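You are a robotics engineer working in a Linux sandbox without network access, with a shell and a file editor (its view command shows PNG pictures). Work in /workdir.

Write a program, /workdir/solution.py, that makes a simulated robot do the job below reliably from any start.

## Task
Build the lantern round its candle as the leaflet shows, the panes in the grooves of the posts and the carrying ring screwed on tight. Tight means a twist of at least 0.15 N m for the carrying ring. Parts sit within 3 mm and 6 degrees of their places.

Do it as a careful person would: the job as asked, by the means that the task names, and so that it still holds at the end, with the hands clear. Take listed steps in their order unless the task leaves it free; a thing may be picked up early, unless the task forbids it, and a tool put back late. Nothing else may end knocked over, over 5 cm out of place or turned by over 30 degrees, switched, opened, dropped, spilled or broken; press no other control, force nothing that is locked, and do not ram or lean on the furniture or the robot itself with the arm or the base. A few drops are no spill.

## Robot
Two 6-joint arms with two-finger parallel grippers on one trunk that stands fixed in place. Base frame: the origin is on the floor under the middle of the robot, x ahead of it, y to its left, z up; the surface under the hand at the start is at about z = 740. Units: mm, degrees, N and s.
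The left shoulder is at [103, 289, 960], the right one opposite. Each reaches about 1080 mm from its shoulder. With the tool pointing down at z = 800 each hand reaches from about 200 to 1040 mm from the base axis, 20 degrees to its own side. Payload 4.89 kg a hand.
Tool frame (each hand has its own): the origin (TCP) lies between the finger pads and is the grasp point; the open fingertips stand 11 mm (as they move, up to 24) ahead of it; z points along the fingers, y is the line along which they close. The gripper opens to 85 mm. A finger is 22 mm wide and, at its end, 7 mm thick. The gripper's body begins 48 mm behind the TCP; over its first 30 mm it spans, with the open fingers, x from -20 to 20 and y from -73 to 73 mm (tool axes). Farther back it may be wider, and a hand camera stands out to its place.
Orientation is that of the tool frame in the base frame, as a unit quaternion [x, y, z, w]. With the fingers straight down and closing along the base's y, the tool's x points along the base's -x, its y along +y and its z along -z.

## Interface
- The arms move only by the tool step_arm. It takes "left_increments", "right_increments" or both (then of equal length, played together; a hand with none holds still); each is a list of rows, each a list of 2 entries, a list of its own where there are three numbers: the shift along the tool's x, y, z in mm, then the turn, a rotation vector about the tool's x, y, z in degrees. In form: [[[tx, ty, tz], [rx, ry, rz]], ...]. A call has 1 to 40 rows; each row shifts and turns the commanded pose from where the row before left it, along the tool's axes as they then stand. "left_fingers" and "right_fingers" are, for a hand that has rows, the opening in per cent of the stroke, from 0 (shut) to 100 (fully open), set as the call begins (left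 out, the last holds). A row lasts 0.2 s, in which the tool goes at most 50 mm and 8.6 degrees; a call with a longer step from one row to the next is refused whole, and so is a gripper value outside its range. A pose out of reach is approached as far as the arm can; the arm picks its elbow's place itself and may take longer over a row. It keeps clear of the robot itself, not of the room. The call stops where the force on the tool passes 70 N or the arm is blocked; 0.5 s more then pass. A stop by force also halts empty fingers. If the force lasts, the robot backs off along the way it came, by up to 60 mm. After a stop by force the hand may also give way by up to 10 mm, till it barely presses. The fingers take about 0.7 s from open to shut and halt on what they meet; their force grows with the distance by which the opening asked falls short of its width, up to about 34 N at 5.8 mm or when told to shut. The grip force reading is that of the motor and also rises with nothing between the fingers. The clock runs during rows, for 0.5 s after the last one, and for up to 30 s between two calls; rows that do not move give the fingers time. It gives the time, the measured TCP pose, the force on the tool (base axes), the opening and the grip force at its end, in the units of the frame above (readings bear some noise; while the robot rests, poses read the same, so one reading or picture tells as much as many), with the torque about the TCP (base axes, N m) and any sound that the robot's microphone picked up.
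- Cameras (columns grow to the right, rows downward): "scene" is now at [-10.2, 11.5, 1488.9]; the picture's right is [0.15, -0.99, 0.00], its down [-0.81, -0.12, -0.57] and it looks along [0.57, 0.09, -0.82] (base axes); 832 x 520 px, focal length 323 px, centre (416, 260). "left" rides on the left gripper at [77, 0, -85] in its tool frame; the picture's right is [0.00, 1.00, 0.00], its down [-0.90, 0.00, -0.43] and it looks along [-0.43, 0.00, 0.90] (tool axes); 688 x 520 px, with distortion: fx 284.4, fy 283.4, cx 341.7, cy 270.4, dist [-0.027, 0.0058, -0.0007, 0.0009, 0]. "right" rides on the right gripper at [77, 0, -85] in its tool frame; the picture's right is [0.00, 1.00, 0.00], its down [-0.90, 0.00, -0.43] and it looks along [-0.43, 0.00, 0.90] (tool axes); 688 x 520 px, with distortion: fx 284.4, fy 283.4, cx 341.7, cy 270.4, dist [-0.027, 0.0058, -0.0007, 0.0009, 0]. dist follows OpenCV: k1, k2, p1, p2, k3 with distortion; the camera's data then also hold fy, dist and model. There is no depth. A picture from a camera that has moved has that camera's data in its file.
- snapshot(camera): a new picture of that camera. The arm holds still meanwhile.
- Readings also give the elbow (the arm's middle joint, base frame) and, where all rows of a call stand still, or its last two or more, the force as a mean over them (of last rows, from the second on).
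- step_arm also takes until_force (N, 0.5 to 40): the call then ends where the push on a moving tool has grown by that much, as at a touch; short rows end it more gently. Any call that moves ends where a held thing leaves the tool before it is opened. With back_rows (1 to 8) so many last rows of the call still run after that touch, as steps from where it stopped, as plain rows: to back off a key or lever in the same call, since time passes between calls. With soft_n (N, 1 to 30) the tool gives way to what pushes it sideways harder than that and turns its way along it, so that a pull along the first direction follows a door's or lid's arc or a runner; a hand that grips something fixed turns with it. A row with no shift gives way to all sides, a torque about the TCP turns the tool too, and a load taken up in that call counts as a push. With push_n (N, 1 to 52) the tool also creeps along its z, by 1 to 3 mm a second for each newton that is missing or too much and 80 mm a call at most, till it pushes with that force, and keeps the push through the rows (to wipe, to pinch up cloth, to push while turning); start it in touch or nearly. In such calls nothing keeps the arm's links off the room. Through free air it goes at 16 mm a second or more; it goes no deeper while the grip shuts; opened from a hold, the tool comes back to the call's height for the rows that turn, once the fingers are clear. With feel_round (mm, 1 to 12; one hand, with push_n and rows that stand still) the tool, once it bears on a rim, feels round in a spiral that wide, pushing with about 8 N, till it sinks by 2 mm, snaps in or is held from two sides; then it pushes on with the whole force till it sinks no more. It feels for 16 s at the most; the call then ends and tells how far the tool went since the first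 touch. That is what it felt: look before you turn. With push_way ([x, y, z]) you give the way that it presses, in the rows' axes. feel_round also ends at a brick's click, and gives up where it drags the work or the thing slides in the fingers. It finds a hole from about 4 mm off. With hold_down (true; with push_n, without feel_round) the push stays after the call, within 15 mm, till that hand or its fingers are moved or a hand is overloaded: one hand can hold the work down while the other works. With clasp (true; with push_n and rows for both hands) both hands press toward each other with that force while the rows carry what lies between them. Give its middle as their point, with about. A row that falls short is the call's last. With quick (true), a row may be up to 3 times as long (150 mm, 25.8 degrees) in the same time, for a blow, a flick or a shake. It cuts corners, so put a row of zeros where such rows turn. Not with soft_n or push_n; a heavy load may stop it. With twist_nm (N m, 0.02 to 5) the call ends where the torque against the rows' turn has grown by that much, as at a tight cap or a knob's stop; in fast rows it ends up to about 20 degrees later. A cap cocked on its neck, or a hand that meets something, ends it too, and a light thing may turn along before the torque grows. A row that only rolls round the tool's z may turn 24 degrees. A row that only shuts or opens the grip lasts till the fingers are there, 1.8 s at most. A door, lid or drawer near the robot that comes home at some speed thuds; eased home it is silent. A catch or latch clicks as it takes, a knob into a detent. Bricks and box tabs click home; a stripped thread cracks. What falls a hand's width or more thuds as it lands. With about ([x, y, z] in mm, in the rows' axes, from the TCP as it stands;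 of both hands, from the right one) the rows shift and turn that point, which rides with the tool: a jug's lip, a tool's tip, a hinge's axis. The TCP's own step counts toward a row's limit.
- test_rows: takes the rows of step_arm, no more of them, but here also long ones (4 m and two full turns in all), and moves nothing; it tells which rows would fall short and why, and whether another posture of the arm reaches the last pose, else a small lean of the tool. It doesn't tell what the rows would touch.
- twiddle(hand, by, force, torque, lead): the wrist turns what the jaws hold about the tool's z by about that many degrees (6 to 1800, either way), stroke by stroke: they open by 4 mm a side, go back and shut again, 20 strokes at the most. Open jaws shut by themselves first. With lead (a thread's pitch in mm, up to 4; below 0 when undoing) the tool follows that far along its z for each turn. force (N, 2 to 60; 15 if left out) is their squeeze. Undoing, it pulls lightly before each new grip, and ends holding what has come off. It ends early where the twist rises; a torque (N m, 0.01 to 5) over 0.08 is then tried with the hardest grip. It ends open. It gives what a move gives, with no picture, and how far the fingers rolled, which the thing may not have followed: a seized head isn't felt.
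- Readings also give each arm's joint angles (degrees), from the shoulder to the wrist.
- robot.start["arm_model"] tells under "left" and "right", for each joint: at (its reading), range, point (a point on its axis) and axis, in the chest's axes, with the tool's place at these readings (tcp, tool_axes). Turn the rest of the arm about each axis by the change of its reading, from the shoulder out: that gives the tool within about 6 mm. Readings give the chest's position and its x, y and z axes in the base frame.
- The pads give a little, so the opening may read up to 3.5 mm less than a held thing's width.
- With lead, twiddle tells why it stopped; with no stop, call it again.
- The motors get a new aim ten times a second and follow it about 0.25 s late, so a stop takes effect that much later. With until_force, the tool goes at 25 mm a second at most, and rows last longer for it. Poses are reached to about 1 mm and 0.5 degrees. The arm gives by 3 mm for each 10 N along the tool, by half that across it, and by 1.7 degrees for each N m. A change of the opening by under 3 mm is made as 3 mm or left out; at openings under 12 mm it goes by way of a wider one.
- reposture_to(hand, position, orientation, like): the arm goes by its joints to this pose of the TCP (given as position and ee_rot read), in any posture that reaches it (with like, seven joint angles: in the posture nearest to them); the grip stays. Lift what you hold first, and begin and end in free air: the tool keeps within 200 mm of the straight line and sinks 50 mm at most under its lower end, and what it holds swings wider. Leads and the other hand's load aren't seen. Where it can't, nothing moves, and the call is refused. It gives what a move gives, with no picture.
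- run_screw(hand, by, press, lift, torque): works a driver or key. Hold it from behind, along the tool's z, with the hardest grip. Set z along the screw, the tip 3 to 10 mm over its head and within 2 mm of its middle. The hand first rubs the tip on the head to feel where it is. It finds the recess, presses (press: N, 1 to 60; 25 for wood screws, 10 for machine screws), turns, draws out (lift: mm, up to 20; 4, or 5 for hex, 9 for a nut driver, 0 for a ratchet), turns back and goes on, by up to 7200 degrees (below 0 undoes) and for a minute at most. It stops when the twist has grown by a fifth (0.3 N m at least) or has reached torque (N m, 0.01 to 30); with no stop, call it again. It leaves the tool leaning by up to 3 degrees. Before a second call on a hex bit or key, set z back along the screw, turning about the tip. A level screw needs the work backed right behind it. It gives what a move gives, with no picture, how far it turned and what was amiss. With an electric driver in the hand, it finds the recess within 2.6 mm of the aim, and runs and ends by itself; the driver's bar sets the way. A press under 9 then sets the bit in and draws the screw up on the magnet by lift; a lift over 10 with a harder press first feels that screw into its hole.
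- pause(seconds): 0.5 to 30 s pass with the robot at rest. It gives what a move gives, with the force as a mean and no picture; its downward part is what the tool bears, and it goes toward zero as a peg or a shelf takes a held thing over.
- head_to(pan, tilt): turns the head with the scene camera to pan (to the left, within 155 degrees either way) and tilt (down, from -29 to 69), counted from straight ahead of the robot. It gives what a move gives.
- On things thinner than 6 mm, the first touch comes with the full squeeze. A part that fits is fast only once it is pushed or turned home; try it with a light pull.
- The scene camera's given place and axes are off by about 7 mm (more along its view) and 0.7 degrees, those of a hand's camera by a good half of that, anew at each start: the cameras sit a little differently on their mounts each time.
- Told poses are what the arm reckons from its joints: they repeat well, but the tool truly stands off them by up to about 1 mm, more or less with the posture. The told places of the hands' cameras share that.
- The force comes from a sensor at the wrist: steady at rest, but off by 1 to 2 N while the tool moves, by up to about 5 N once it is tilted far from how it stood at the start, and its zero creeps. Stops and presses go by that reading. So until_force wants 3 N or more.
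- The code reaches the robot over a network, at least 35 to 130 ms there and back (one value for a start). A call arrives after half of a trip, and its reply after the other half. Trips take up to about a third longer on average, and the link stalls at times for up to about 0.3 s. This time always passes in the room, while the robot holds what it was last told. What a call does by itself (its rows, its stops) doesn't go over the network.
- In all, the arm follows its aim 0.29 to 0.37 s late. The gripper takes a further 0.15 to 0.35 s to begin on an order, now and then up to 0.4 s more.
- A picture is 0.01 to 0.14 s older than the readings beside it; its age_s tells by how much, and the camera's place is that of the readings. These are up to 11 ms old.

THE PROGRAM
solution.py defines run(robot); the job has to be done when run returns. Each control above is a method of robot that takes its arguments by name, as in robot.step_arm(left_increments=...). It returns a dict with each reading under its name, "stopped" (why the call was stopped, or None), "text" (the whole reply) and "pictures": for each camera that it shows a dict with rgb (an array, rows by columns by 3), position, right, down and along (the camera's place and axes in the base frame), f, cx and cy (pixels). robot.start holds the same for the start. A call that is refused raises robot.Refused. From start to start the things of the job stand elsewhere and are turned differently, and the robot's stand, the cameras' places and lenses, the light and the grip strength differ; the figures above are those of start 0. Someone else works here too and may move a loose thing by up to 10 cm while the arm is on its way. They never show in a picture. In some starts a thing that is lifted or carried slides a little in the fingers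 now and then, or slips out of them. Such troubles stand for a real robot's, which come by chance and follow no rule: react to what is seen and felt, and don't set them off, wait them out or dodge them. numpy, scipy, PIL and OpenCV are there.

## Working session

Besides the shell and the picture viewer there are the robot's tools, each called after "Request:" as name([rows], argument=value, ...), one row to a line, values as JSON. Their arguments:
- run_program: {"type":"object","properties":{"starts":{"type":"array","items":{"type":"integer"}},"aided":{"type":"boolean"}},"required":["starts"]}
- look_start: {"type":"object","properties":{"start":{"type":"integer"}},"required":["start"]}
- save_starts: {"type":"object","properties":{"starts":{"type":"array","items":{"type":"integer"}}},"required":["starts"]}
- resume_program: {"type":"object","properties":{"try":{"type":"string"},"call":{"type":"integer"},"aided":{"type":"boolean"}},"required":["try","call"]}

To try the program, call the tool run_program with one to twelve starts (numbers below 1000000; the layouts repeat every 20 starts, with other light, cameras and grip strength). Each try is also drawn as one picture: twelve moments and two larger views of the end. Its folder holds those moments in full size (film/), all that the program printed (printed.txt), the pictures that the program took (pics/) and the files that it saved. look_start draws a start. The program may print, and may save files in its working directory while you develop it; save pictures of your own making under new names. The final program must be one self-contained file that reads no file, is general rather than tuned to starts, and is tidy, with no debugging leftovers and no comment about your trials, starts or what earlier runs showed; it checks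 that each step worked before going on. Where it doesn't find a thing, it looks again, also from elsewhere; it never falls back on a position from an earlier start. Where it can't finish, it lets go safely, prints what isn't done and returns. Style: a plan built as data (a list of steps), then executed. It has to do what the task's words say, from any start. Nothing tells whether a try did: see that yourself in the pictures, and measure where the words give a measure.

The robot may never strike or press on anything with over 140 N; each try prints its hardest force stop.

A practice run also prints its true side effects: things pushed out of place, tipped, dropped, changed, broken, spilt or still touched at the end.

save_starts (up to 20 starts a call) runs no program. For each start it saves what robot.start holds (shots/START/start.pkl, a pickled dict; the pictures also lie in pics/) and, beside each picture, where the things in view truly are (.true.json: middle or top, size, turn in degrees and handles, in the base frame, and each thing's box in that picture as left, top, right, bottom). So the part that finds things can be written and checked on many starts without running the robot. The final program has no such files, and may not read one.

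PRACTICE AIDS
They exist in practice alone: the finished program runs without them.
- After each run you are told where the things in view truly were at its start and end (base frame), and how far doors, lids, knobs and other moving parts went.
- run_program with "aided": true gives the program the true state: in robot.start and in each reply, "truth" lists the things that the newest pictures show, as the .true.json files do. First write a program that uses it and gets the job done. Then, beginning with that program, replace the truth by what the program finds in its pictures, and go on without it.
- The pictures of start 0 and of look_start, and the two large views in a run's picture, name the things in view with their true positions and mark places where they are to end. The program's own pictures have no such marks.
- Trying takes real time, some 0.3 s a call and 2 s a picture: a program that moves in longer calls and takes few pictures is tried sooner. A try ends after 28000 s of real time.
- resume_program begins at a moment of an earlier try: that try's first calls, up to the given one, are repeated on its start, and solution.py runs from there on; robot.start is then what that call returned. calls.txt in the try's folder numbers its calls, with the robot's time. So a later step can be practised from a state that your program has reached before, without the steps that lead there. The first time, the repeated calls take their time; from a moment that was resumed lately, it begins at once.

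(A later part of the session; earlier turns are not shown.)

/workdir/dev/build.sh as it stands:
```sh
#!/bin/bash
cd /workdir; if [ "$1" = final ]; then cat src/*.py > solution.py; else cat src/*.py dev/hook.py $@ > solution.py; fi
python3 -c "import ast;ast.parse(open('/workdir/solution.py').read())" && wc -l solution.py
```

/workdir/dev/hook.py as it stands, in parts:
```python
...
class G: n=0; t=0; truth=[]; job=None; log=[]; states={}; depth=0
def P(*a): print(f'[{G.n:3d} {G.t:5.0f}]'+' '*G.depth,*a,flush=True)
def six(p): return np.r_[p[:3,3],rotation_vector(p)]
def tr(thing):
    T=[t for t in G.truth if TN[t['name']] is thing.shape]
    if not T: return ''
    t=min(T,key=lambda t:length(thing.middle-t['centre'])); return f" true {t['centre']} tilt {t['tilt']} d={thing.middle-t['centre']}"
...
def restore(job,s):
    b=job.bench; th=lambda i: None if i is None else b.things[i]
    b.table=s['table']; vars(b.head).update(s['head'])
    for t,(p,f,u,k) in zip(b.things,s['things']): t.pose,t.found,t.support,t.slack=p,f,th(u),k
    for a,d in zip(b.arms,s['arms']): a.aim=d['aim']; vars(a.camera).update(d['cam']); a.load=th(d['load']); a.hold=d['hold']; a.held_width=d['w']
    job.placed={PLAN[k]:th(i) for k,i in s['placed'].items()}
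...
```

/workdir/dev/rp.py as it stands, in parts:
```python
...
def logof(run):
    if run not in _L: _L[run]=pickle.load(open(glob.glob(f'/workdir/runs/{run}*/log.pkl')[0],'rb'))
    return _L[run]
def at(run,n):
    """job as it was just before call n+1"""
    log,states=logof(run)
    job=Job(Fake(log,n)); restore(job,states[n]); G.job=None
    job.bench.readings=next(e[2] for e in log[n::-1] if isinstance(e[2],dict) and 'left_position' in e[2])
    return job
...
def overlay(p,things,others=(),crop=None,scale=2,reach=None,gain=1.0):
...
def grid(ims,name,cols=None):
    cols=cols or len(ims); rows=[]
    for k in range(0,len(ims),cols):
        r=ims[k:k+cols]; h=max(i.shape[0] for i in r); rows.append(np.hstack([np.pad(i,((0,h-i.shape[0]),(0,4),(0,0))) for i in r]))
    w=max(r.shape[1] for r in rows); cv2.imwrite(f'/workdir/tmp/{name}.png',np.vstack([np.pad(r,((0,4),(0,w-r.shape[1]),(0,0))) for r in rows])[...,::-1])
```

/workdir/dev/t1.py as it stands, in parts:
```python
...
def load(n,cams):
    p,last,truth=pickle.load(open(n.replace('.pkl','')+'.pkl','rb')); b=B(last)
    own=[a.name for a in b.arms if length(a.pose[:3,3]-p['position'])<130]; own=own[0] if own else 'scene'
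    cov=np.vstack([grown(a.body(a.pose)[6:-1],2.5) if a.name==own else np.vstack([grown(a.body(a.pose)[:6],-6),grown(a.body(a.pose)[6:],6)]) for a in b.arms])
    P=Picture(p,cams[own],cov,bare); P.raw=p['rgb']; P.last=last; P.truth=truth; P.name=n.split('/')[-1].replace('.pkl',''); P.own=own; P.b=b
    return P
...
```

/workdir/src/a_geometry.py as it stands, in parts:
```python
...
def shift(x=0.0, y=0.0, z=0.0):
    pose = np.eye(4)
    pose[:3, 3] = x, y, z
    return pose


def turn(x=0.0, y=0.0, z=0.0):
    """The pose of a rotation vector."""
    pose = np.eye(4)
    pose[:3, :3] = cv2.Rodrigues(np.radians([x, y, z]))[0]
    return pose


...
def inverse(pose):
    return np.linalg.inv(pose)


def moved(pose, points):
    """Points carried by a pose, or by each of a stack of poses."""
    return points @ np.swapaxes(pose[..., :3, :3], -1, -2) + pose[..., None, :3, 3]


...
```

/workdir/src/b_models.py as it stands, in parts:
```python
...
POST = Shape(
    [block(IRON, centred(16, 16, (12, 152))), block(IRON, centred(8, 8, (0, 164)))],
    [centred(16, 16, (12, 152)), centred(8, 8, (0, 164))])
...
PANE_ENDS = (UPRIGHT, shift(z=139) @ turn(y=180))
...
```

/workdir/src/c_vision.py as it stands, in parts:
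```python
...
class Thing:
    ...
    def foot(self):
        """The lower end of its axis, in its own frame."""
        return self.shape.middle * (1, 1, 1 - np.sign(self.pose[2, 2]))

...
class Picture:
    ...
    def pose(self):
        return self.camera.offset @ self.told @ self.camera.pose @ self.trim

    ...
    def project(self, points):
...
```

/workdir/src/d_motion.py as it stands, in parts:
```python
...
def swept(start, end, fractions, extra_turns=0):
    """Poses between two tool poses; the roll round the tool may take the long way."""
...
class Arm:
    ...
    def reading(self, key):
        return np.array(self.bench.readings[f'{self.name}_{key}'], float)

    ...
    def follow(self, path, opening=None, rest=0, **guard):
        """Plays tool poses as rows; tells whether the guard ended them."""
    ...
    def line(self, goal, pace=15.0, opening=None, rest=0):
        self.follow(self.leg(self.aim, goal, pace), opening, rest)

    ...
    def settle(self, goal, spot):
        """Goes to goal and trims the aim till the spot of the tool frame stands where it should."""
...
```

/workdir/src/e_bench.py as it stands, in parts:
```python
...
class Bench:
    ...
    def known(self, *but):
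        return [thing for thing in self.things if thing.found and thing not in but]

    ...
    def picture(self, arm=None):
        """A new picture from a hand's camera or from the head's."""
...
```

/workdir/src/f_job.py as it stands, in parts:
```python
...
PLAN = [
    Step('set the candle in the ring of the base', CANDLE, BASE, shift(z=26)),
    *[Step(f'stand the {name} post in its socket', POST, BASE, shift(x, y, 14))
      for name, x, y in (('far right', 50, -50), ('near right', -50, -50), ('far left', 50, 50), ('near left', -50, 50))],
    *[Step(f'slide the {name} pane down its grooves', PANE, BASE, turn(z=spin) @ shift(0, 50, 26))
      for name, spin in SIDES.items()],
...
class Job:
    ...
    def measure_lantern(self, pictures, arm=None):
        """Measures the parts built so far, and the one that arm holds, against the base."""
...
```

Request:
run_program(starts=[1,2], aided=true)

```text
start 1: the program ran to its end; ended at 518 s after 223 calls; force stops 0; side effects: lantern pane2 is still touched; picture: runs/019_start1/film.png
truly, at the start (base frame, mm): battery candle middle [424.0, 113.0, 784.0], turned 165.0 degrees; corner post middle [417.0, 347.0, 838.0], turned -110.0 degrees; corner post middle [401.0, 302.0, 838.0], turned -110.0 degrees; corner post middle [384.0, 257.0, 838.0], turned -110.0 degrees; corner post middle [368.0, 211.0, 838.0], turned -110.0 degrees; framed pane middle [559.0, 340.0, 818.0], turned -8.0 degrees; framed pane middle [553.0, 302.0, 818.0], turned -8.0 degrees; framed pane middle [546.0, 253.0, 818.0], turned -8.0 degrees; framed pane middle [541.0, 215.0, 818.0], turned -8.0 degrees; lantern roof middle [523.0, -196.0, 778.0], turned 163.0 degrees; vent hood middle [374.0, -108.0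, 745.0], turned -171.0 degrees; carrying ring middle [378.0, -261.0, 748.0], turned 125.0 degrees; lantern base middle [540.0, 50.0, 757.0], turned -90.0 degrees; pane holder middle [550.0, 278.0, 752.0], turned -98.0 degrees; leaflet middle [810.0, -168.0, 873.0], turned -98.0 degrees; post holder middle [393.0, 279.0, 754.0], turned -110.0 degrees
truly, at the end (base frame, mm): battery candle middle [541.0, 49.0, 811.0], turned 161.0 degrees; corner post middle [491.0, 100.0, 836.0], turned -90.0 degrees; corner post middle [591.0, 100.0, 836.0], turned -90.0 degrees; corner post middle [490.0, 0.0, 836.0], turned -90.0 degrees; corner post middle [590.0, -1.0, 836.0], turned -90.0 degrees; framed pane middle [559.0, 340.0, 818.0], turned -8.0 degrees; framed pane middle [553.0, 303.0, 818.0], turned -8.0 degrees; framed pane middle [590.0, 26.0, 1055.0], turned 88.0 degrees; framed pane middle [540.0, -1.0, 836.0], turned -1.0 degrees; lantern roof middle [523.0, -196.0, 778.0], turned 163.0 degrees; vent hood middle [374.0, -108.0, 745.0], turned -171.0 degrees; carrying ring middle [378.0, -261.0, 748.0], turned 125.0 degrees; lantern base middle [540.0, 49.0, 757.0], turned -90.0 degrees; leaflet middle [810.0, -168.0, 873.0], turned -98.0 degrees; pane holder middle [550.0, 278.0, 752.0], turned -98.0 degrees; post holder middle [393.0, 279.0, 754.0], turned -110.0 degrees
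/0.92/0.69 [546.9 253.1 818.9] tilt 2.3 true [546.0, 253.0, 818.0] tilt 3 d=[0.9 0.1 0.9]
[144   319] sight 0.92/0.80/0.59 [546.2 253.6 819.1] tilt 2.4 true [546.0, 253.0, 818.0] tilt 3 d=[0.2 0.6 1.1]
[150   333] held 4.1 F 17.3 [0.4 0.  0.  0.  0.  0. ]
[153   340] in hand [ 0.   1.2 -0.8 -0.2  0.6 -0.4] ag 0.55/0.94/0.67 true [590.0, 50.0, 1001.0] tilt 1 d=[1.6 1.4 1.5]
[156   347] feel touch z 1036.6104328440806 left 13.0 F [-0.8  1.2 -0.6]
[159   349] in hand [ 1.9  0.5 -0.8 -0.4 -6.3 -0.1] ag 0.56/0.79/0.55 true [589.0, 42.0, 994.0] tilt 8 d=[2.4 1.7 2. ]
[162   355] feel touch z 1043.8104328440809 left 21.6 F [-0.7  1.2  0.5]
[166   362] feel touch z 1040.8104328440809 left 18.5 F [-0.4  1.2  0.2]
[169   369] feel touch z 1033.6104328440806 left 10.9 F [-0.8  1.5  0.5]
[172   376] feel free z 1024.0104328440807 left 1.6 F [-1.1  3.   4.8]
[173   379] feel touch z 980.2104328440809 left 84.5 F [-0.4  6.3  2.5]
[177   389] feel free z 1023.3104328440808 left 1.1 F [-0.1  2.6  4. ]
[178   392] feel touch z 977.6104328440808 left 81.9 F [-0.8  6.2  1.8]
[181   396] in hand [ 2.3  0.  -1.2  0.3  1.2 -0.5] ag 0.11/0.40/0.28 true [588.0, 23.0, 1021.0] tilt 52 d=[  1.7  29.8 -25.1]
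[186   406] feel free z 1021.6104328440808 left 1.7 F [-0.2  1.1  0.7]
[187   410] feel touch z 949.5104328440808 left 55.1 F [-0.5  2.7  1.4]
[191   421] feel free z 1021.7104328440809 left 1.2 F [-0.2  0.6 -0.1]
[192   425] feel touch z 949.0104328440808 left 54.7 F [-0.6  2.2  1.6]
[196   436] feel free z 1021.0104328440808 left 3.0 F [-0.4  1.  -0.1]
[197   440] feel touch z 947.6104328440808 left 53.4 F [-0.8  1.8  1.1]
[200   449] feel free z 1021.1104328440808 left 0.8 F [-0.7  0.3  0. ]
[201   454] feel touch z 949.9104328440808 left 55.5 F [-1.1  2.3  1.4]
[204   463] feel free z 1021.7104328440809 left 1.0 F [-0.8  0.8  0.4]
[205   467] feel touch z 950.3104328440808 left 55.9 F [-0.6  2.1  1.3]
[209   478] feel free z 1021.3104328440808 left 0.8 F [-0.8  0.7  0.3]
[210   482] feel touch z 950.8104328440808 left 56.4 F [0.2 1.4 1.5]
[214   493] feel free z 1020.7104328440809 left 1.6 F [-0.4  0.   0.5]
[215   497] feel touch z 950.1104328440808 left 55.7 F [-0.1  1.8  1.8]
[221   510] feel free z 1021.8104328440808 left 2.7 F [-0.6  1.   0.1]
[222   514] feel touch z 949.4104328440808 left 55.1 F [-0.7  1.7  0.8]
[223   518] !! set_in: Trouble the pane does not go in
Not done: slide the far pane down its grooves: the pane does not go in
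[223   518] end; real 505 cpu 69

start 2: the program ran to its end; ended at 283 s after 153 calls; force stops 0; side effects: lantern post1 is still touched; picture: runs/019_start2/film.png
truly, at the start (base frame, mm): battery candle middle [363.0, 15.0, 784.0], turned -121.0 degrees; corner post middle [339.0, 296.0, 838.0], turned -65.0 degrees; corner post middle [360.0, 252.0, 838.0], turned -65.0 degrees; corner post middle [380.0, 209.0, 838.0], turned -65.0 degrees; corner post middle [400.0, 165.0, 838.0], turned -65.0 degrees; framed pane middle [581.0, 297.0, 818.0], turned -17.0 degrees; framed pane middle [570.0, 261.0, 818.0], turned -17.0 degrees; framed pane middle [556.0, 213.0, 818.0], turned -17.0 degrees; framed pane middle [544.0, 177.0, 818.0], turned -17.0 degrees; lantern roof middle [417.0, -413.0, 778.0], turned 92.0 degrees; vent hood middle [515.0, -228.0, 745.0], turned 6.0 degrees; carrying ring middle [390.0, -132.0, 748.0], turned -81.0 degrees; pane holder middle [563.0, 237.0, 752.0], turned -107.0 degrees; leaflet middle [754.0, -221.0, 873.0], turned -109.0 degrees; post holder middle [370.0, 230.0, 754.0], turned -65.0 degrees; lantern base middle [490.0, 0.0, 757.0], turned -90.0 degrees
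truly, at the end (base frame, mm): battery candle middle [490.0, 0.0, 811.0], turned -104.0 degrees; corner post middle [339.0, 296.0, 838.0], turned -65.0 degrees; corner post middle [542.0, 49.0, 854.0], turned -90.0 degrees; corner post middle [440.0, -51.0, 836.0], turned -90.0 degrees; corner post middle [540.0, -51.0, 836.0], turned -90.0 degrees; framed pane middle [581.0, 297.0, 818.0], turned -17.0 degrees; framed pane middle [570.0, 261.0, 818.0], turned -17.0 degrees; framed pane middle [556.0, 213.0, 818.0], turned -17.0 degrees; framed pane middle [544.0, 177.0, 818.0], turned -17.0 degrees; lantern roof middle [417.0, -413.0, 778.0], turned 92.0 degrees; vent hood middle [515.0, -228.0, 745.0], turned 6.0 degrees; carrying ring middle [390.0, -132.0, 748.0], turned -81.0 degrees; lantern base middle [490.0, 0.0, 757.0], turned -90.0 degrees; pane holder middle [563.0, 237.0, 752.0], turned -107.0 degrees; post holder middle [370.0, 230.0, 754.0], turned -65.0 degrees; leaflet middle [754.0, -221.0, 873.0], turned -109.0 degrees
ight 0.90/0.93/0.55 [379.9 209.9 839.1] tilt 0.5 true [380.0, 209.0, 838.0] tilt 0 d=[-0.1  0.9  1.1]
[ 78   169] sight 0.90/0.93/0.56 [379.7 209.9 839. ] tilt 0.5 true [380.0, 209.0, 838.0] tilt 0 d=[-0.3  0.9  1. ]
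[ 82   181] held 16.0 F 22.1 [ 0.5  0.  -0.5  0.  -0.2  0. ]
[ 85   184] in hand [ 0.1  0.5 -1.   0.4  0.9 -0. ] ag 0.98/0.82/0.61 true [440.0, -51.0, 863.0] tilt 1 d=[0.5 1.7 0.7]
[ 89   192] feel touch z 883.2250624305221 left 4.4 F [-1.1  0.7  0.3]
[ 93   195] check True 0.97/0.85/0.65 off [ 0.  -0.5  0.2] tilt 0.2 true [440.0, -51.0, 836.0] tilt 0 d=[0.3 1.  1.3]
[ 93   195] == stand the far left post in its socket
[ 93   195] take left post cost 0 tool tilt 0
[ 95   199] sight 0.92/0.92/0.54 [359.4 253.4 839.2] tilt 0.5 true [360.0, 252.0, 838.0] tilt 0 d=[-0.6  1.4  1.2]
[ 97   202] sight 0.89/0.93/0.55 [359.2 253.3 839.3] tilt 0.6 true [360.0, 252.0, 838.0] tilt 0 d=[-0.8  1.3  1.3]
[101   213] held 16.0 F 21.6 [ 0.4  0.  -0.3  0.  -0.1  0. ]
[104   217] in hand [-0.2  0.9 -0.  -0.1  0.9 -0. ] ag 0.96/0.83/0.55 true [542.0, 50.0, 862.0] tilt 0 d=[0.2 0.9 1.4]
[107   222] feel touch z 896.0250624305222 left 16.5 F [0.5 0.9 0.5]
[110   223] in hand [-0.5 -0.   0.2  0.1  1.3 -0. ] ag 0.98/0.81/0.55 true [539.0, 50.0, 855.0] tilt 1 d=[0.9 1.5 0.5]
[114   229] feel touch z 895.9250624305222 left 16.1 F [-1.3  0.4  0.1]
[117   234] feel touch z 896.0250624305222 left 16.1 F [-0.8  1.1 -0.1]
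[120   238] feel touch z 895.7250624305221 left 15.8 F [-1.   1.1  0.6]
[123   242] feel touch z 895.8250624305222 left 16.0 F [-1.2  1.1 -0.1]
[126   247] feel touch z 895.8250624305222 left 15.9 F [-0.8  0.2  0.3]
[129   248] in hand [-0.2 -0.  -0.6  0.2 -1.5 -0. ] ag 0.96/0.78/0.51 true [540.0, 47.0, 856.0] tilt 2 d=[0.5 0.5 0.7]
[131   252] feel touch z 896.1250624305221 left 16.9 F [-0.6  0.6  0.3]
[134   256] feel touch z 895.9250624305222 left 16.7 F [-1.4  0.  -0.5]
[137   261] feel touch z 895.9250624305222 left 16.7 F [-0.5  0.7  0.3]
[140   265] feel touch z 896.0250624305222 left 16.8 F [-0.3  0.3 -0.1]
[143   269] feel touch z 896.2250624305221 left 17.0 F [-0.3  0.4 -0.2]
[146   273] feel touch z 896.1250624305221 left 16.9 F [-0.4  1.1  0.1]
[149   278] feel touch z 896.0250624305222 left 16.8 F [-0.8  1.   0.2]
[152   282] feel touch z 896.1250624305221 left 16.9 F [-0.7  1.1  0.5]
[153   283] !! set_in: Trouble the post does not go in
Not done: stand the far left post in its socket: the post does not go in
[153   283] end; real 266 cpu 43
```

```bash
cd /workdir; grep -h "cal " runs/019*/printed.txt | cut -c1-150; cat > dev/r1.py <<'EOF'
exec(open('/workdir/dev/rp.py').read())
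np.set_printoptions(precision=2)
ims=[]
log,states=logof('019_start2')
for n in range(102,128):
    e=log[n]
    if 'left_position' in e[2]: print(n,e[2]['left_position'],six(inverse(at('019_start2',n).bench.arms[0].aim)@at('019_start2',n).bench.arms[0].pose),e[2]['left_wrist_force'],e[2]['left_moment'])
for n in (102,108,127):
    j=at('019_start2',n); b=j.bench; arm=b.arms[0]
    pics=[b.picture(arm),b.picture(arm.other)]
    j.measure_lantern(pics,arm); print('foot',moved(arm.load.pose,arm.load.foot[None]),moved(b.base.pose,np.array([[50,50,26.]])),arm.pose[:3,0])
    for p,sc in zip(pics,(6,6)):
        c=p.project(moved(b.base.pose,np.array([[50,50,36.]])))[0].astype(int)
        crop=(c[0]-30,c[1]-30,c[0]+30,c[1]+30)
        ims.append(overlay(p,[],crop=crop,scale=sc,gain=2.5))
        ims.append(overlay(p,[arm.load,b.base],b.known(),crop=crop,scale=sc,gain=2.5))
grid(ims,'a',4)
EOF
python3 dev/r1.py
```

```text
[ 18    50] cal left [ 1.5 -1.7  3.3 -0.7 -0.4 -0. ] base [540.7  50.2 739.6   0.1   0.1   0.1]
[ 33    90] cal right [ 2.2 -3.  -4.7 -0.   0.1  0.1] base [540.5  50.5 741.6   0.2   0.1   0.1]
[ 18    45] cal left [ 4.4  2.3  1.  -0.1  0.1  0.4] base [490.5   0.7 740.2   0.    0.1  -0. ]
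[ 33    82] cal right [-4.9  3.1 -1.2 -0.6 -0.  -0.3] base [489.7   0.1 741.9   0.    0.1  -0.1]
102 [541.7, 50.3, 909.3] [ 0.04  0.6  -0.31 -0.04  0.07 -0.06] [-0.6, 0.4, -0.9] [-0.03, -0.11, 0.0]
105 [540.4, 50.2, 900.0] [-0.22  0.4  -0.12 -0.12 -0.03 -0.09] [-0.7, 1.3, -1.2] [-0.16, -0.11, 0.01]
106 [539.4, 50.2, 899.8] [-0.5   0.07 -0.04 -0.12 -0.03 -0.09] [-0.6, 0.7, -1.3] [-0.06, -0.1, 0.01]
107 [539.7, 50.0, 895.2] [-0.7   0.37  0.01 -0.2   0.05 -0.08] [0.5, 0.9, 0.5] [-0.11, -0.02, 0.01]
108 [539.5, 51.0, 901.6] [ 0.3   0.17  0.28 -0.12  0.13 -0.09] [-1.1, 0.5, -1.2] [-0.05, -0.17, 0.01]
111 [539.5, 50.7, 899.5] [-0.24 -0.51  0.57  0.1  -0.14 -0.09] [-1.1, 0.7, -0.9] [-0.07, -0.19, 0.01]
112 [540.7, 52.0, 900.7] [ 0.47 -0.06 -0.09  0.1  -0.14 -0.09] [-1.0, 0.3, -1.4] [-0.01, -0.16, 0.02]
113 [540.7, 50.9, 900.1] [ 0.1   0.4  -0.12  0.1  -0.14 -0.09] [-0.7, 0.5, -1.2] [-0.04, -0.12, 0.0]
114 [540.5, 50.9, 895.1] [ 0.1   0.2  -0.    0.1  -0.14 -0.09] [-1.3, 0.4, 0.1] [0.0, -0.19, 0.02]
115 [540.8, 51.0, 902.0] [ 0.2   0.5   0.05 -0.06 -0.14 -0.08] [-0.6, 0.3, -1.9] [-0.01, -0.1, -0.01]
116 [541.8, 50.8, 899.7] [-0.14  0.39  0.37  0.1  -0.14 -0.09] [-0.3, 0.5, -1.6] [-0.05, -0.05, 0.0]
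117 [541.5, 50.7, 895.2] [-0.25  0.08  0.01 -0.06 -0.14 -0.08] [-0.8, 1.1, -0.1] [-0.12, -0.09, 0.0]
118 [541.7, 50.7, 901.5] [-0.23  0.29  0.57  0.1  -0.14 -0.09] [-0.9, 0.4, -1.6] [-0.04, -0.13, -0.02]
119 [540.4, 52.6, 899.9] [ 0.25  0.38  0.15  0.1  -0.14 -0.09] [-1.3, 0.4, -1.4] [-0.03, -0.2, 0.0]
120 [540.3, 52.5, 894.9] [ 0.15  0.28 -0.01 -0.06 -0.14 -0.08] [-1.0, 1.1, 0.6] [-0.11, -0.15, 0.0]
121 [540.6, 52.6, 902.0] [ 0.25  0.58  0.05 -0.06 -0.14 -0.08] [-0.6, 0.4, -1.7] [-0.04, -0.1, -0.01]
122 [539.2, 51.6, 900.4] [ 0.63  0.58 -0.36  0.1  -0.14 -0.09] [-0.3, 0.1, -1.8] [0.02, -0.07, 0.01]
123 [539.0, 51.6, 895.0] [ 0.65  0.38 -0.02  0.1  -0.14 -0.09] [-1.2, 1.1, -0.1] [-0.1, -0.18, 0.0]
124 [539.0, 51.6, 902.3] [ 0.64  0.38 -0.26 -0.06 -0.14 -0.08] [-1.0, 0.5, -2.0] [-0.05, -0.16, 0.0]
125 [540.4, 49.7, 900.6] [ 0.13  0.38 -0.54  0.1  -0.14 -0.09] [-0.6, 0.3, -1.0] [-0.02, -0.1, 0.0]
126 [540.0, 49.7, 895.0] [ 0.15 -0.02 -0.    0.1  -0.14 -0.09] [-0.8, 0.2, 0.3] [0.0, -0.14, 0.0]
127 [540.3, 49.7, 902.2] [ 0.14  0.28 -0.14 -0.06 -0.14 -0.08] [-0.8, 0.3, -1.3] [-0.02, -0.12, 0.0]
[  0     0] in hand [-0.17  0.9  -0.01 -0.06  0.85 -0.  ] ag 0.96/0.83/0.55 true [542.0, 50.0, 862.0] tilt 0 d=[0.19 0.94 1.4 ]
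foot [[542.17  52.32 781.41]] [[540.23  50.31 766.97]] [0. 1. 0.]
[  0     0] in hand [-0.53 -0.02  0.21  0.14  1.26 -0.  ] ag 0.98/0.81/0.55 true [539.0, 50.0, 855.0] tilt 1 d=[0.86 1.48 0.51]
foot [[539.64  53.5  773.53]] [[540.23  50.31 766.97]] [-0.    1.   -0.01]
[  0     0] in hand [-0.22 -0.05 -0.61  0.23 -1.49 -0.  ] ag 0.96/0.79/0.51 true [540.0, 47.0, 856.0] tilt 2 d=[0.5  0.5  0.76]
foot [[540.07  45.18 774.79]] [[540.23  50.31 766.97]] [ 0.    1.   -0.04]
```

View /workdir/tmp/a.png

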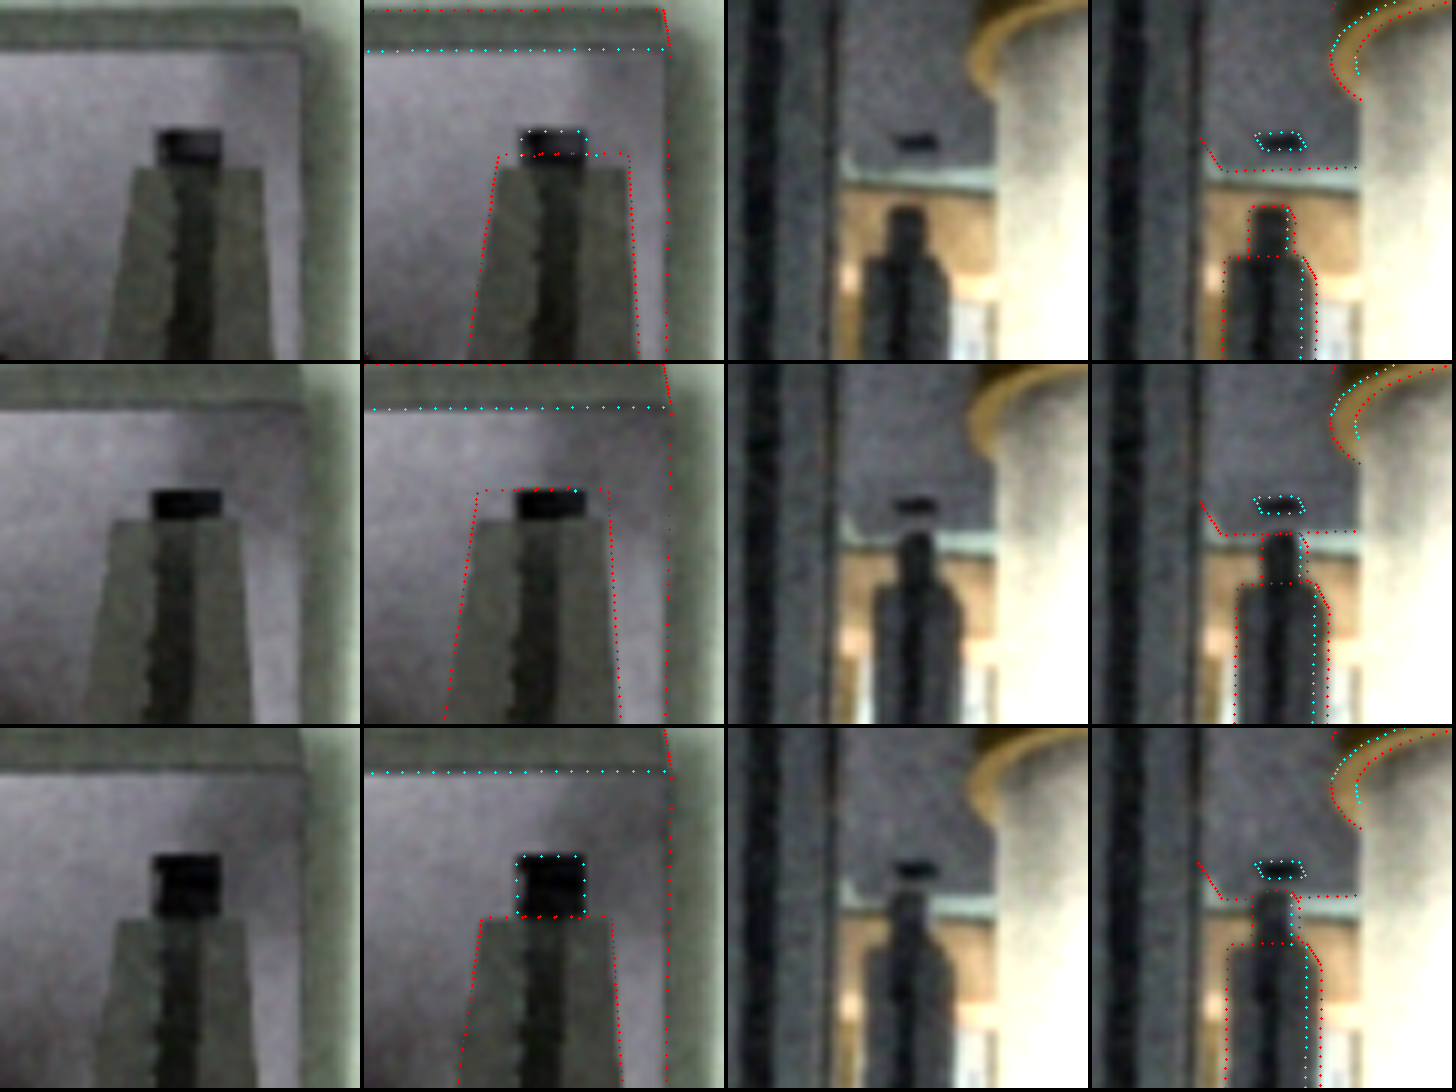

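```bash
cd /workdir; cat > dev/r1.py <<'EOF'
exec(open('/workdir/dev/rp.py').read())
np.set_printoptions(precision=2)
ims=[]
run='019_start1'
log,states=logof(run)
for n in range(151,158):
    e=log[n]
    if 'left_position' in e[2]: print(n,e[2]['left_position'],e[2]['left_wrist_force'],e[2]['left_moment'])
for n in (151,):
    j=at(run,n); b=j.bench; arm=b.arms[0]
    pics=[b.picture(arm),b.picture(arm.other)]
    print('before',moved(arm.load.pose,np.array([[-45,0,0],[45,0,0.]])))
    j.measure_lantern(pics,arm); print('after',moved(arm.load.pose,np.array([[-45,0,0],[45,0,0.]])),arm.pose[:3,0])
    posts=[t for t in j.placed.values() if t.shape is POST]
    for t in posts: print(moved(t.pose,np.array([[0,0,12],[0,0,152.]])).ravel())
    print(six(b.base.pose),[six(p.trim) for p in pics])
    for p,sc,crop in zip(pics,(3,3),((290,150,400,500),(250,130,450,440))):
        ims.append(overlay(p,[],crop=crop,scale=sc,gain=2.))
        ims.append(overlay(p,[arm.load,b.base,*posts],b.known(),crop=crop,scale=sc,gain=2.))
grid(ims,'a',4)
EOF
python3 dev/r1.py
```

```text
151 [590.6, 49.7, 1066.2] [-1.2, 1.5, -1.1] [-0.22, -0.17, 0.0]
154 [589.6, 50.1, 1056.9] [-0.6, 0.2, -0.3] [-0.03, -0.09, 0.02]
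155 [589.6, 49.0, 1056.8] [-0.2, 0.4, -0.2] [-0.05, -0.03, 0.01]
156 [589.7, 48.8, 1035.6] [-0.8, 1.2, -0.6] [0.09, -0.13, 0.01]
157 [589.5, 48.5, 1058.5] [-0.3, 0.4, -0.7] [-0.04, -0.05, -0.02]
before [[589.99   6.08 931.9 ]
 [590.24  96.07 932.48]]
[  0     0] in hand [ 0.03  1.14 -0.83 -0.14  0.62 -0.38] ag 0.56/0.96/0.69 true [590.0, 50.0, 1001.0] tilt 1 d=[1.62 1.35 1.52]
after [[591.76   7.56 932.26]
 [591.43  97.55 933.81]] [0.   1.   0.01]
[590.17   0.41 767.51 589.87  -0.22 907.51]
[491.02   0.38 767.46 491.4    1.02 907.46]
[591.26 100.69 767.54 591.11 100.59 907.54]
[490.69 100.05 767.65 490.6  100.01 907.65]
[540.62  50.33 740.6    0.15   0.08   0.06] [array([-0.08,  0.32, -0.21, -0.04,  0.04,  0.11]), array([0.02, 0.05, 0.26, 0.01, 0.03, 0.04])]
```

View /workdir/tmp/a.png

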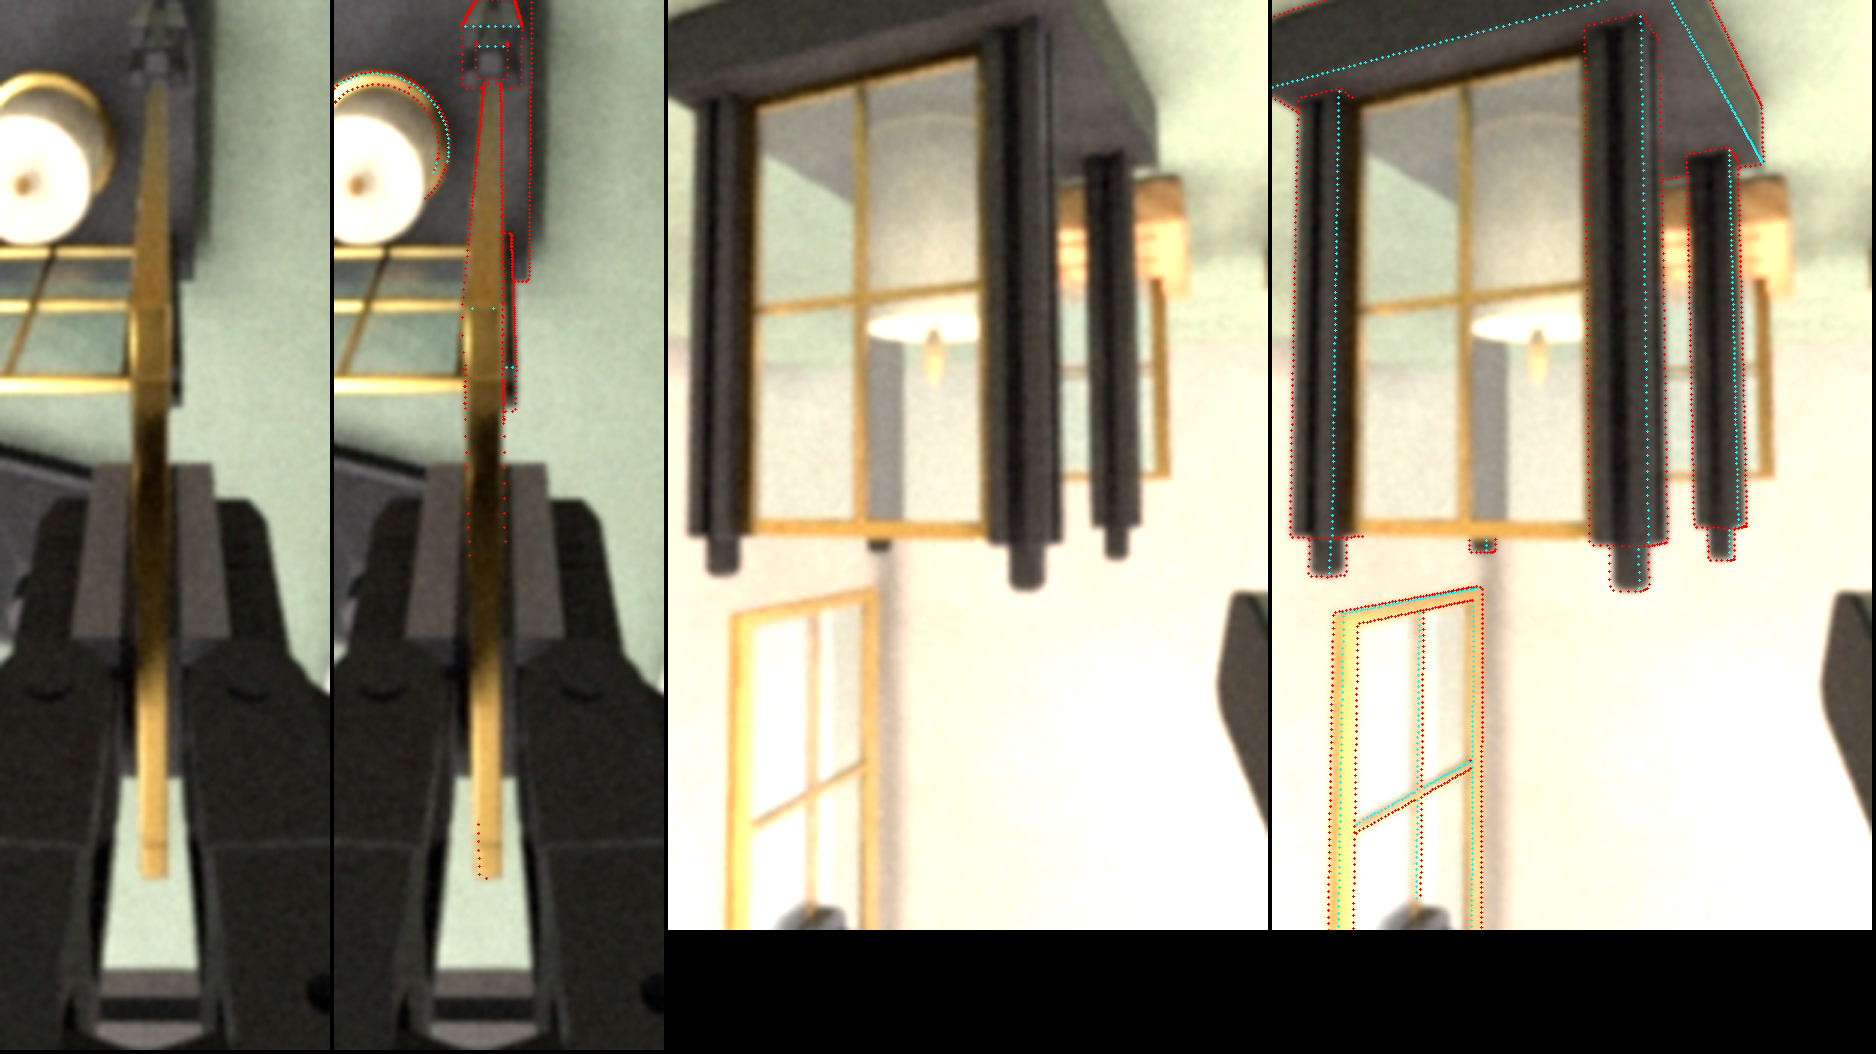

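```bash
cd /workdir; cat >> dev/hook.py <<'EOF'
def resumed(robot,run,n):
    import glob
    log,states=pickle.load(open(glob.glob(f'/workdir/runs/{run}*/log.pkl')[0],'rb'))
    last=next(e[2] for e in log[n::-1] if isinstance(e[2],dict) and 'left_position' in e[2])
    robot.start={**log[0][2],**last}
    G.log[:]=log[:n+1]; G.states.update({k:v for k,v in states.items() if k<=n}); G.n=n
    job=Job(robot); restore(job,states[n]); return job
EOF
cat > dev/x1.py <<'EOF'
def dev_run(robot):
    np.set_printoptions(precision=2)
    job=resumed(robot,'019_start1',151); b=job.bench; arm=b.arms[0]; part=arm.load
    hold=arm.hold
    step=PLAN[6]
    goal=b.base.pose@step.place
    if goal[:3,0]@part.pose[:3,0]<0: goal=goal@turn(z=180)
    if part.pose[2,2]<0: goal=goal@PANE_ENDS[1]
    tool=goal@inverse(hold)
    for dx in (0,1,-1,2,-2,3,-3):
        t=shift(dx,0,143)@tool
        arm.settle(t,moved(arm.hold,part.foot[None])[0])
        p0=moved(arm.pose@arm.hold,part.foot[None])[0]
        r=arm.follow(swept(arm.aim,shift(z=-9)@arm.aim,np.arange(1,10)/9),until_force=3)
        p1=moved(arm.pose@arm.hold,part.foot[None])[0]
        M=arm.reading('moment'); F=arm.reading('wrist_force')
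        pics=[b.picture(arm.other)]
        P('dx',dx,'touch',r,p0,p1,F,M,tr(part),[ (t['centre'],t['tilt']) for t in G.truth if t['name']=='corner post' and t['centre'][0]>560])
        arm.line(shift(z=10)@arm.aim,8)
EOF
dev/build.sh dev/x1.py
```

```text
1647 solution.py
```

Request:
resume_program(try="019_start1", call=151, aided=true)

```text
start 1: the program ran to its end; ended at 386 s after 36 calls; force stops 0; side effects: lantern pane2 is still touched; picture: runs/020_start1/film.png
truly, at the start (base frame, mm): battery candle middle [424.0, 113.0, 784.0], turned 165.0 degrees; corner post middle [417.0, 347.0, 838.0], turned -110.0 degrees; corner post middle [401.0, 302.0, 838.0], turned -110.0 degrees; corner post middle [384.0, 257.0, 838.0], turned -110.0 degrees; corner post middle [368.0, 211.0, 838.0], turned -110.0 degrees; framed pane middle [559.0, 340.0, 818.0], turned -8.0 degrees; framed pane middle [553.0, 302.0, 818.0], turned -8.0 degrees; framed pane middle [546.0, 253.0, 818.0], turned -8.0 degrees; framed pane middle [541.0, 215.0, 818.0], turned -8.0 degrees; lantern roof middle [523.0, -196.0, 778.0], turned 163.0 degrees; vent hood middle [374.0, -108.0, 745.0], turned -171.0 degrees; carrying ring middle [378.0, -261.0, 748.0], turned 125.0 degrees; lantern base middle [540.0, 50.0, 757.0], turned -90.0 degrees; pane holder middle [550.0, 278.0, 752.0], turned -98.0 degrees; leaflet middle [810.0, -168.0, 873.0], turned -98.0 degrees; post holder middle [393.0, 279.0, 754.0], turned -110.0 degrees
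truly, at the end (base frame, mm): battery candle middle [541.0, 50.0, 811.0], turned 161.0 degrees; corner post middle [490.0, 100.0, 836.0], turned -90.0 degrees; corner post middle [590.0, 100.0, 836.0], turned -90.0 degrees; corner post middle [490.0, 0.0, 836.0], turned -90.0 degrees; corner post middle [590.0, 0.0, 836.0], turned -90.0 degrees; framed pane middle [559.0, 340.0, 818.0], turned -8.0 degrees; framed pane middle [553.0, 303.0, 818.0], turned -8.0 degrees; framed pane middle [587.0, 50.0, 986.0], turned -90.0 degrees; framed pane middle [540.0, 0.0, 836.0], turned 0.0 degrees; lantern roof middle [523.0, -196.0, 778.0], turned 163.0 degrees; vent hood middle [374.0, -108.0, 745.0], turned -171.0 degrees; carrying ring middle [378.0, -261.0, 748.0], turned 125.0 degrees; lantern base middle [540.0, 50.0, 757.0], turned -90.0 degrees; leaflet middle [810.0, -168.0, 873.0], turned -98.0 degrees; pane holder middle [550.0, 278.0, 752.0], turned -98.0 degrees; post holder middle [393.0, 279.0, 754.0], turned -110.0 degrees
[154   344] dx 0 touch False [590.42  50.78 909.39] [590.32  50.98 900.69] [-0.8  0.3 -0.3] [-0.04 -0.12  0.  ]  true [591.0, 50.0, 969.0] tilt 1 d=[-0.49  0.53  1.18] [([590.0, 100.0, 836.0], 0), ([590.0, 0.0, 836.0], 0)]
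[159   351] dx 1 touch False [591.42  50.38 909.49] [591.62  50.28 899.79] [ 0.1  0.7 -0.7] [-0.09  0.04  0.02]  true [592.0, 49.0, 968.0] tilt 1 d=[-0.19  0.83  1.28] [([591.0, 100.0, 837.0], 0), ([590.0, 0.0, 837.0], 0)]
[165   359] dx -1 touch False [590.12  50.48 909.99] [589.92  50.48 900.59] [-0.8  0.1  0. ] [-0.01 -0.13  0.02]  true [590.0, 49.0, 969.0] tilt 1 d=[0.11 1.03 1.08] [([590.0, 100.0, 836.0], 0), ([590.0, 0.0, 836.0], 0)]
[170   364] dx 2 touch True [592.22  49.78 909.29] [592.22  49.88 907.99] [-0.5  0.4  1. ] [-0.08 -0.09  0.  ]  true [593.0, 49.0, 976.0] tilt 1 d=[-0.59  0.43  1.48] [([590.0, 100.0, 836.0], 0), ([590.0, 0.0, 836.0], 0)]
[177   373] dx -2 touch False [588.62  50.08 909.69] [589.02  49.88 900.49] [-0.5 -0.1 -0.1] [ 0.02 -0.1   0.02]  true [589.0, 49.0, 969.0] tilt 1 d=[0.21 0.43 0.98] [([590.0, 100.0, 837.0], 0), ([590.0, 0.0, 837.0], 0)]
[182   379] dx 3 touch True [593.72  50.08 909.69] [593.82  50.08 907.59] [-0.4  1.2  1.1] [-0.19 -0.05  0.  ]  true [594.0, 49.0, 976.0] tilt 1 d=[0.01 0.63 1.08] [([590.0, 100.0, 836.0], 0), ([590.0, 0.0, 837.0], 0)]
[186   384] dx -3 touch True [587.22  50.58 909.69] [587.12  50.78 907.89] [-0.7  1.   1.3] [-0.14 -0.12  0.  ]  true [587.0, 50.0, 976.0] tilt 1 d=[0.31 0.33 1.38] [([590.0, 100.0, 836.0], 0), ([590.0, 0.0, 836.0], 0)]
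[187   385] end; real 52 cpu 2
```

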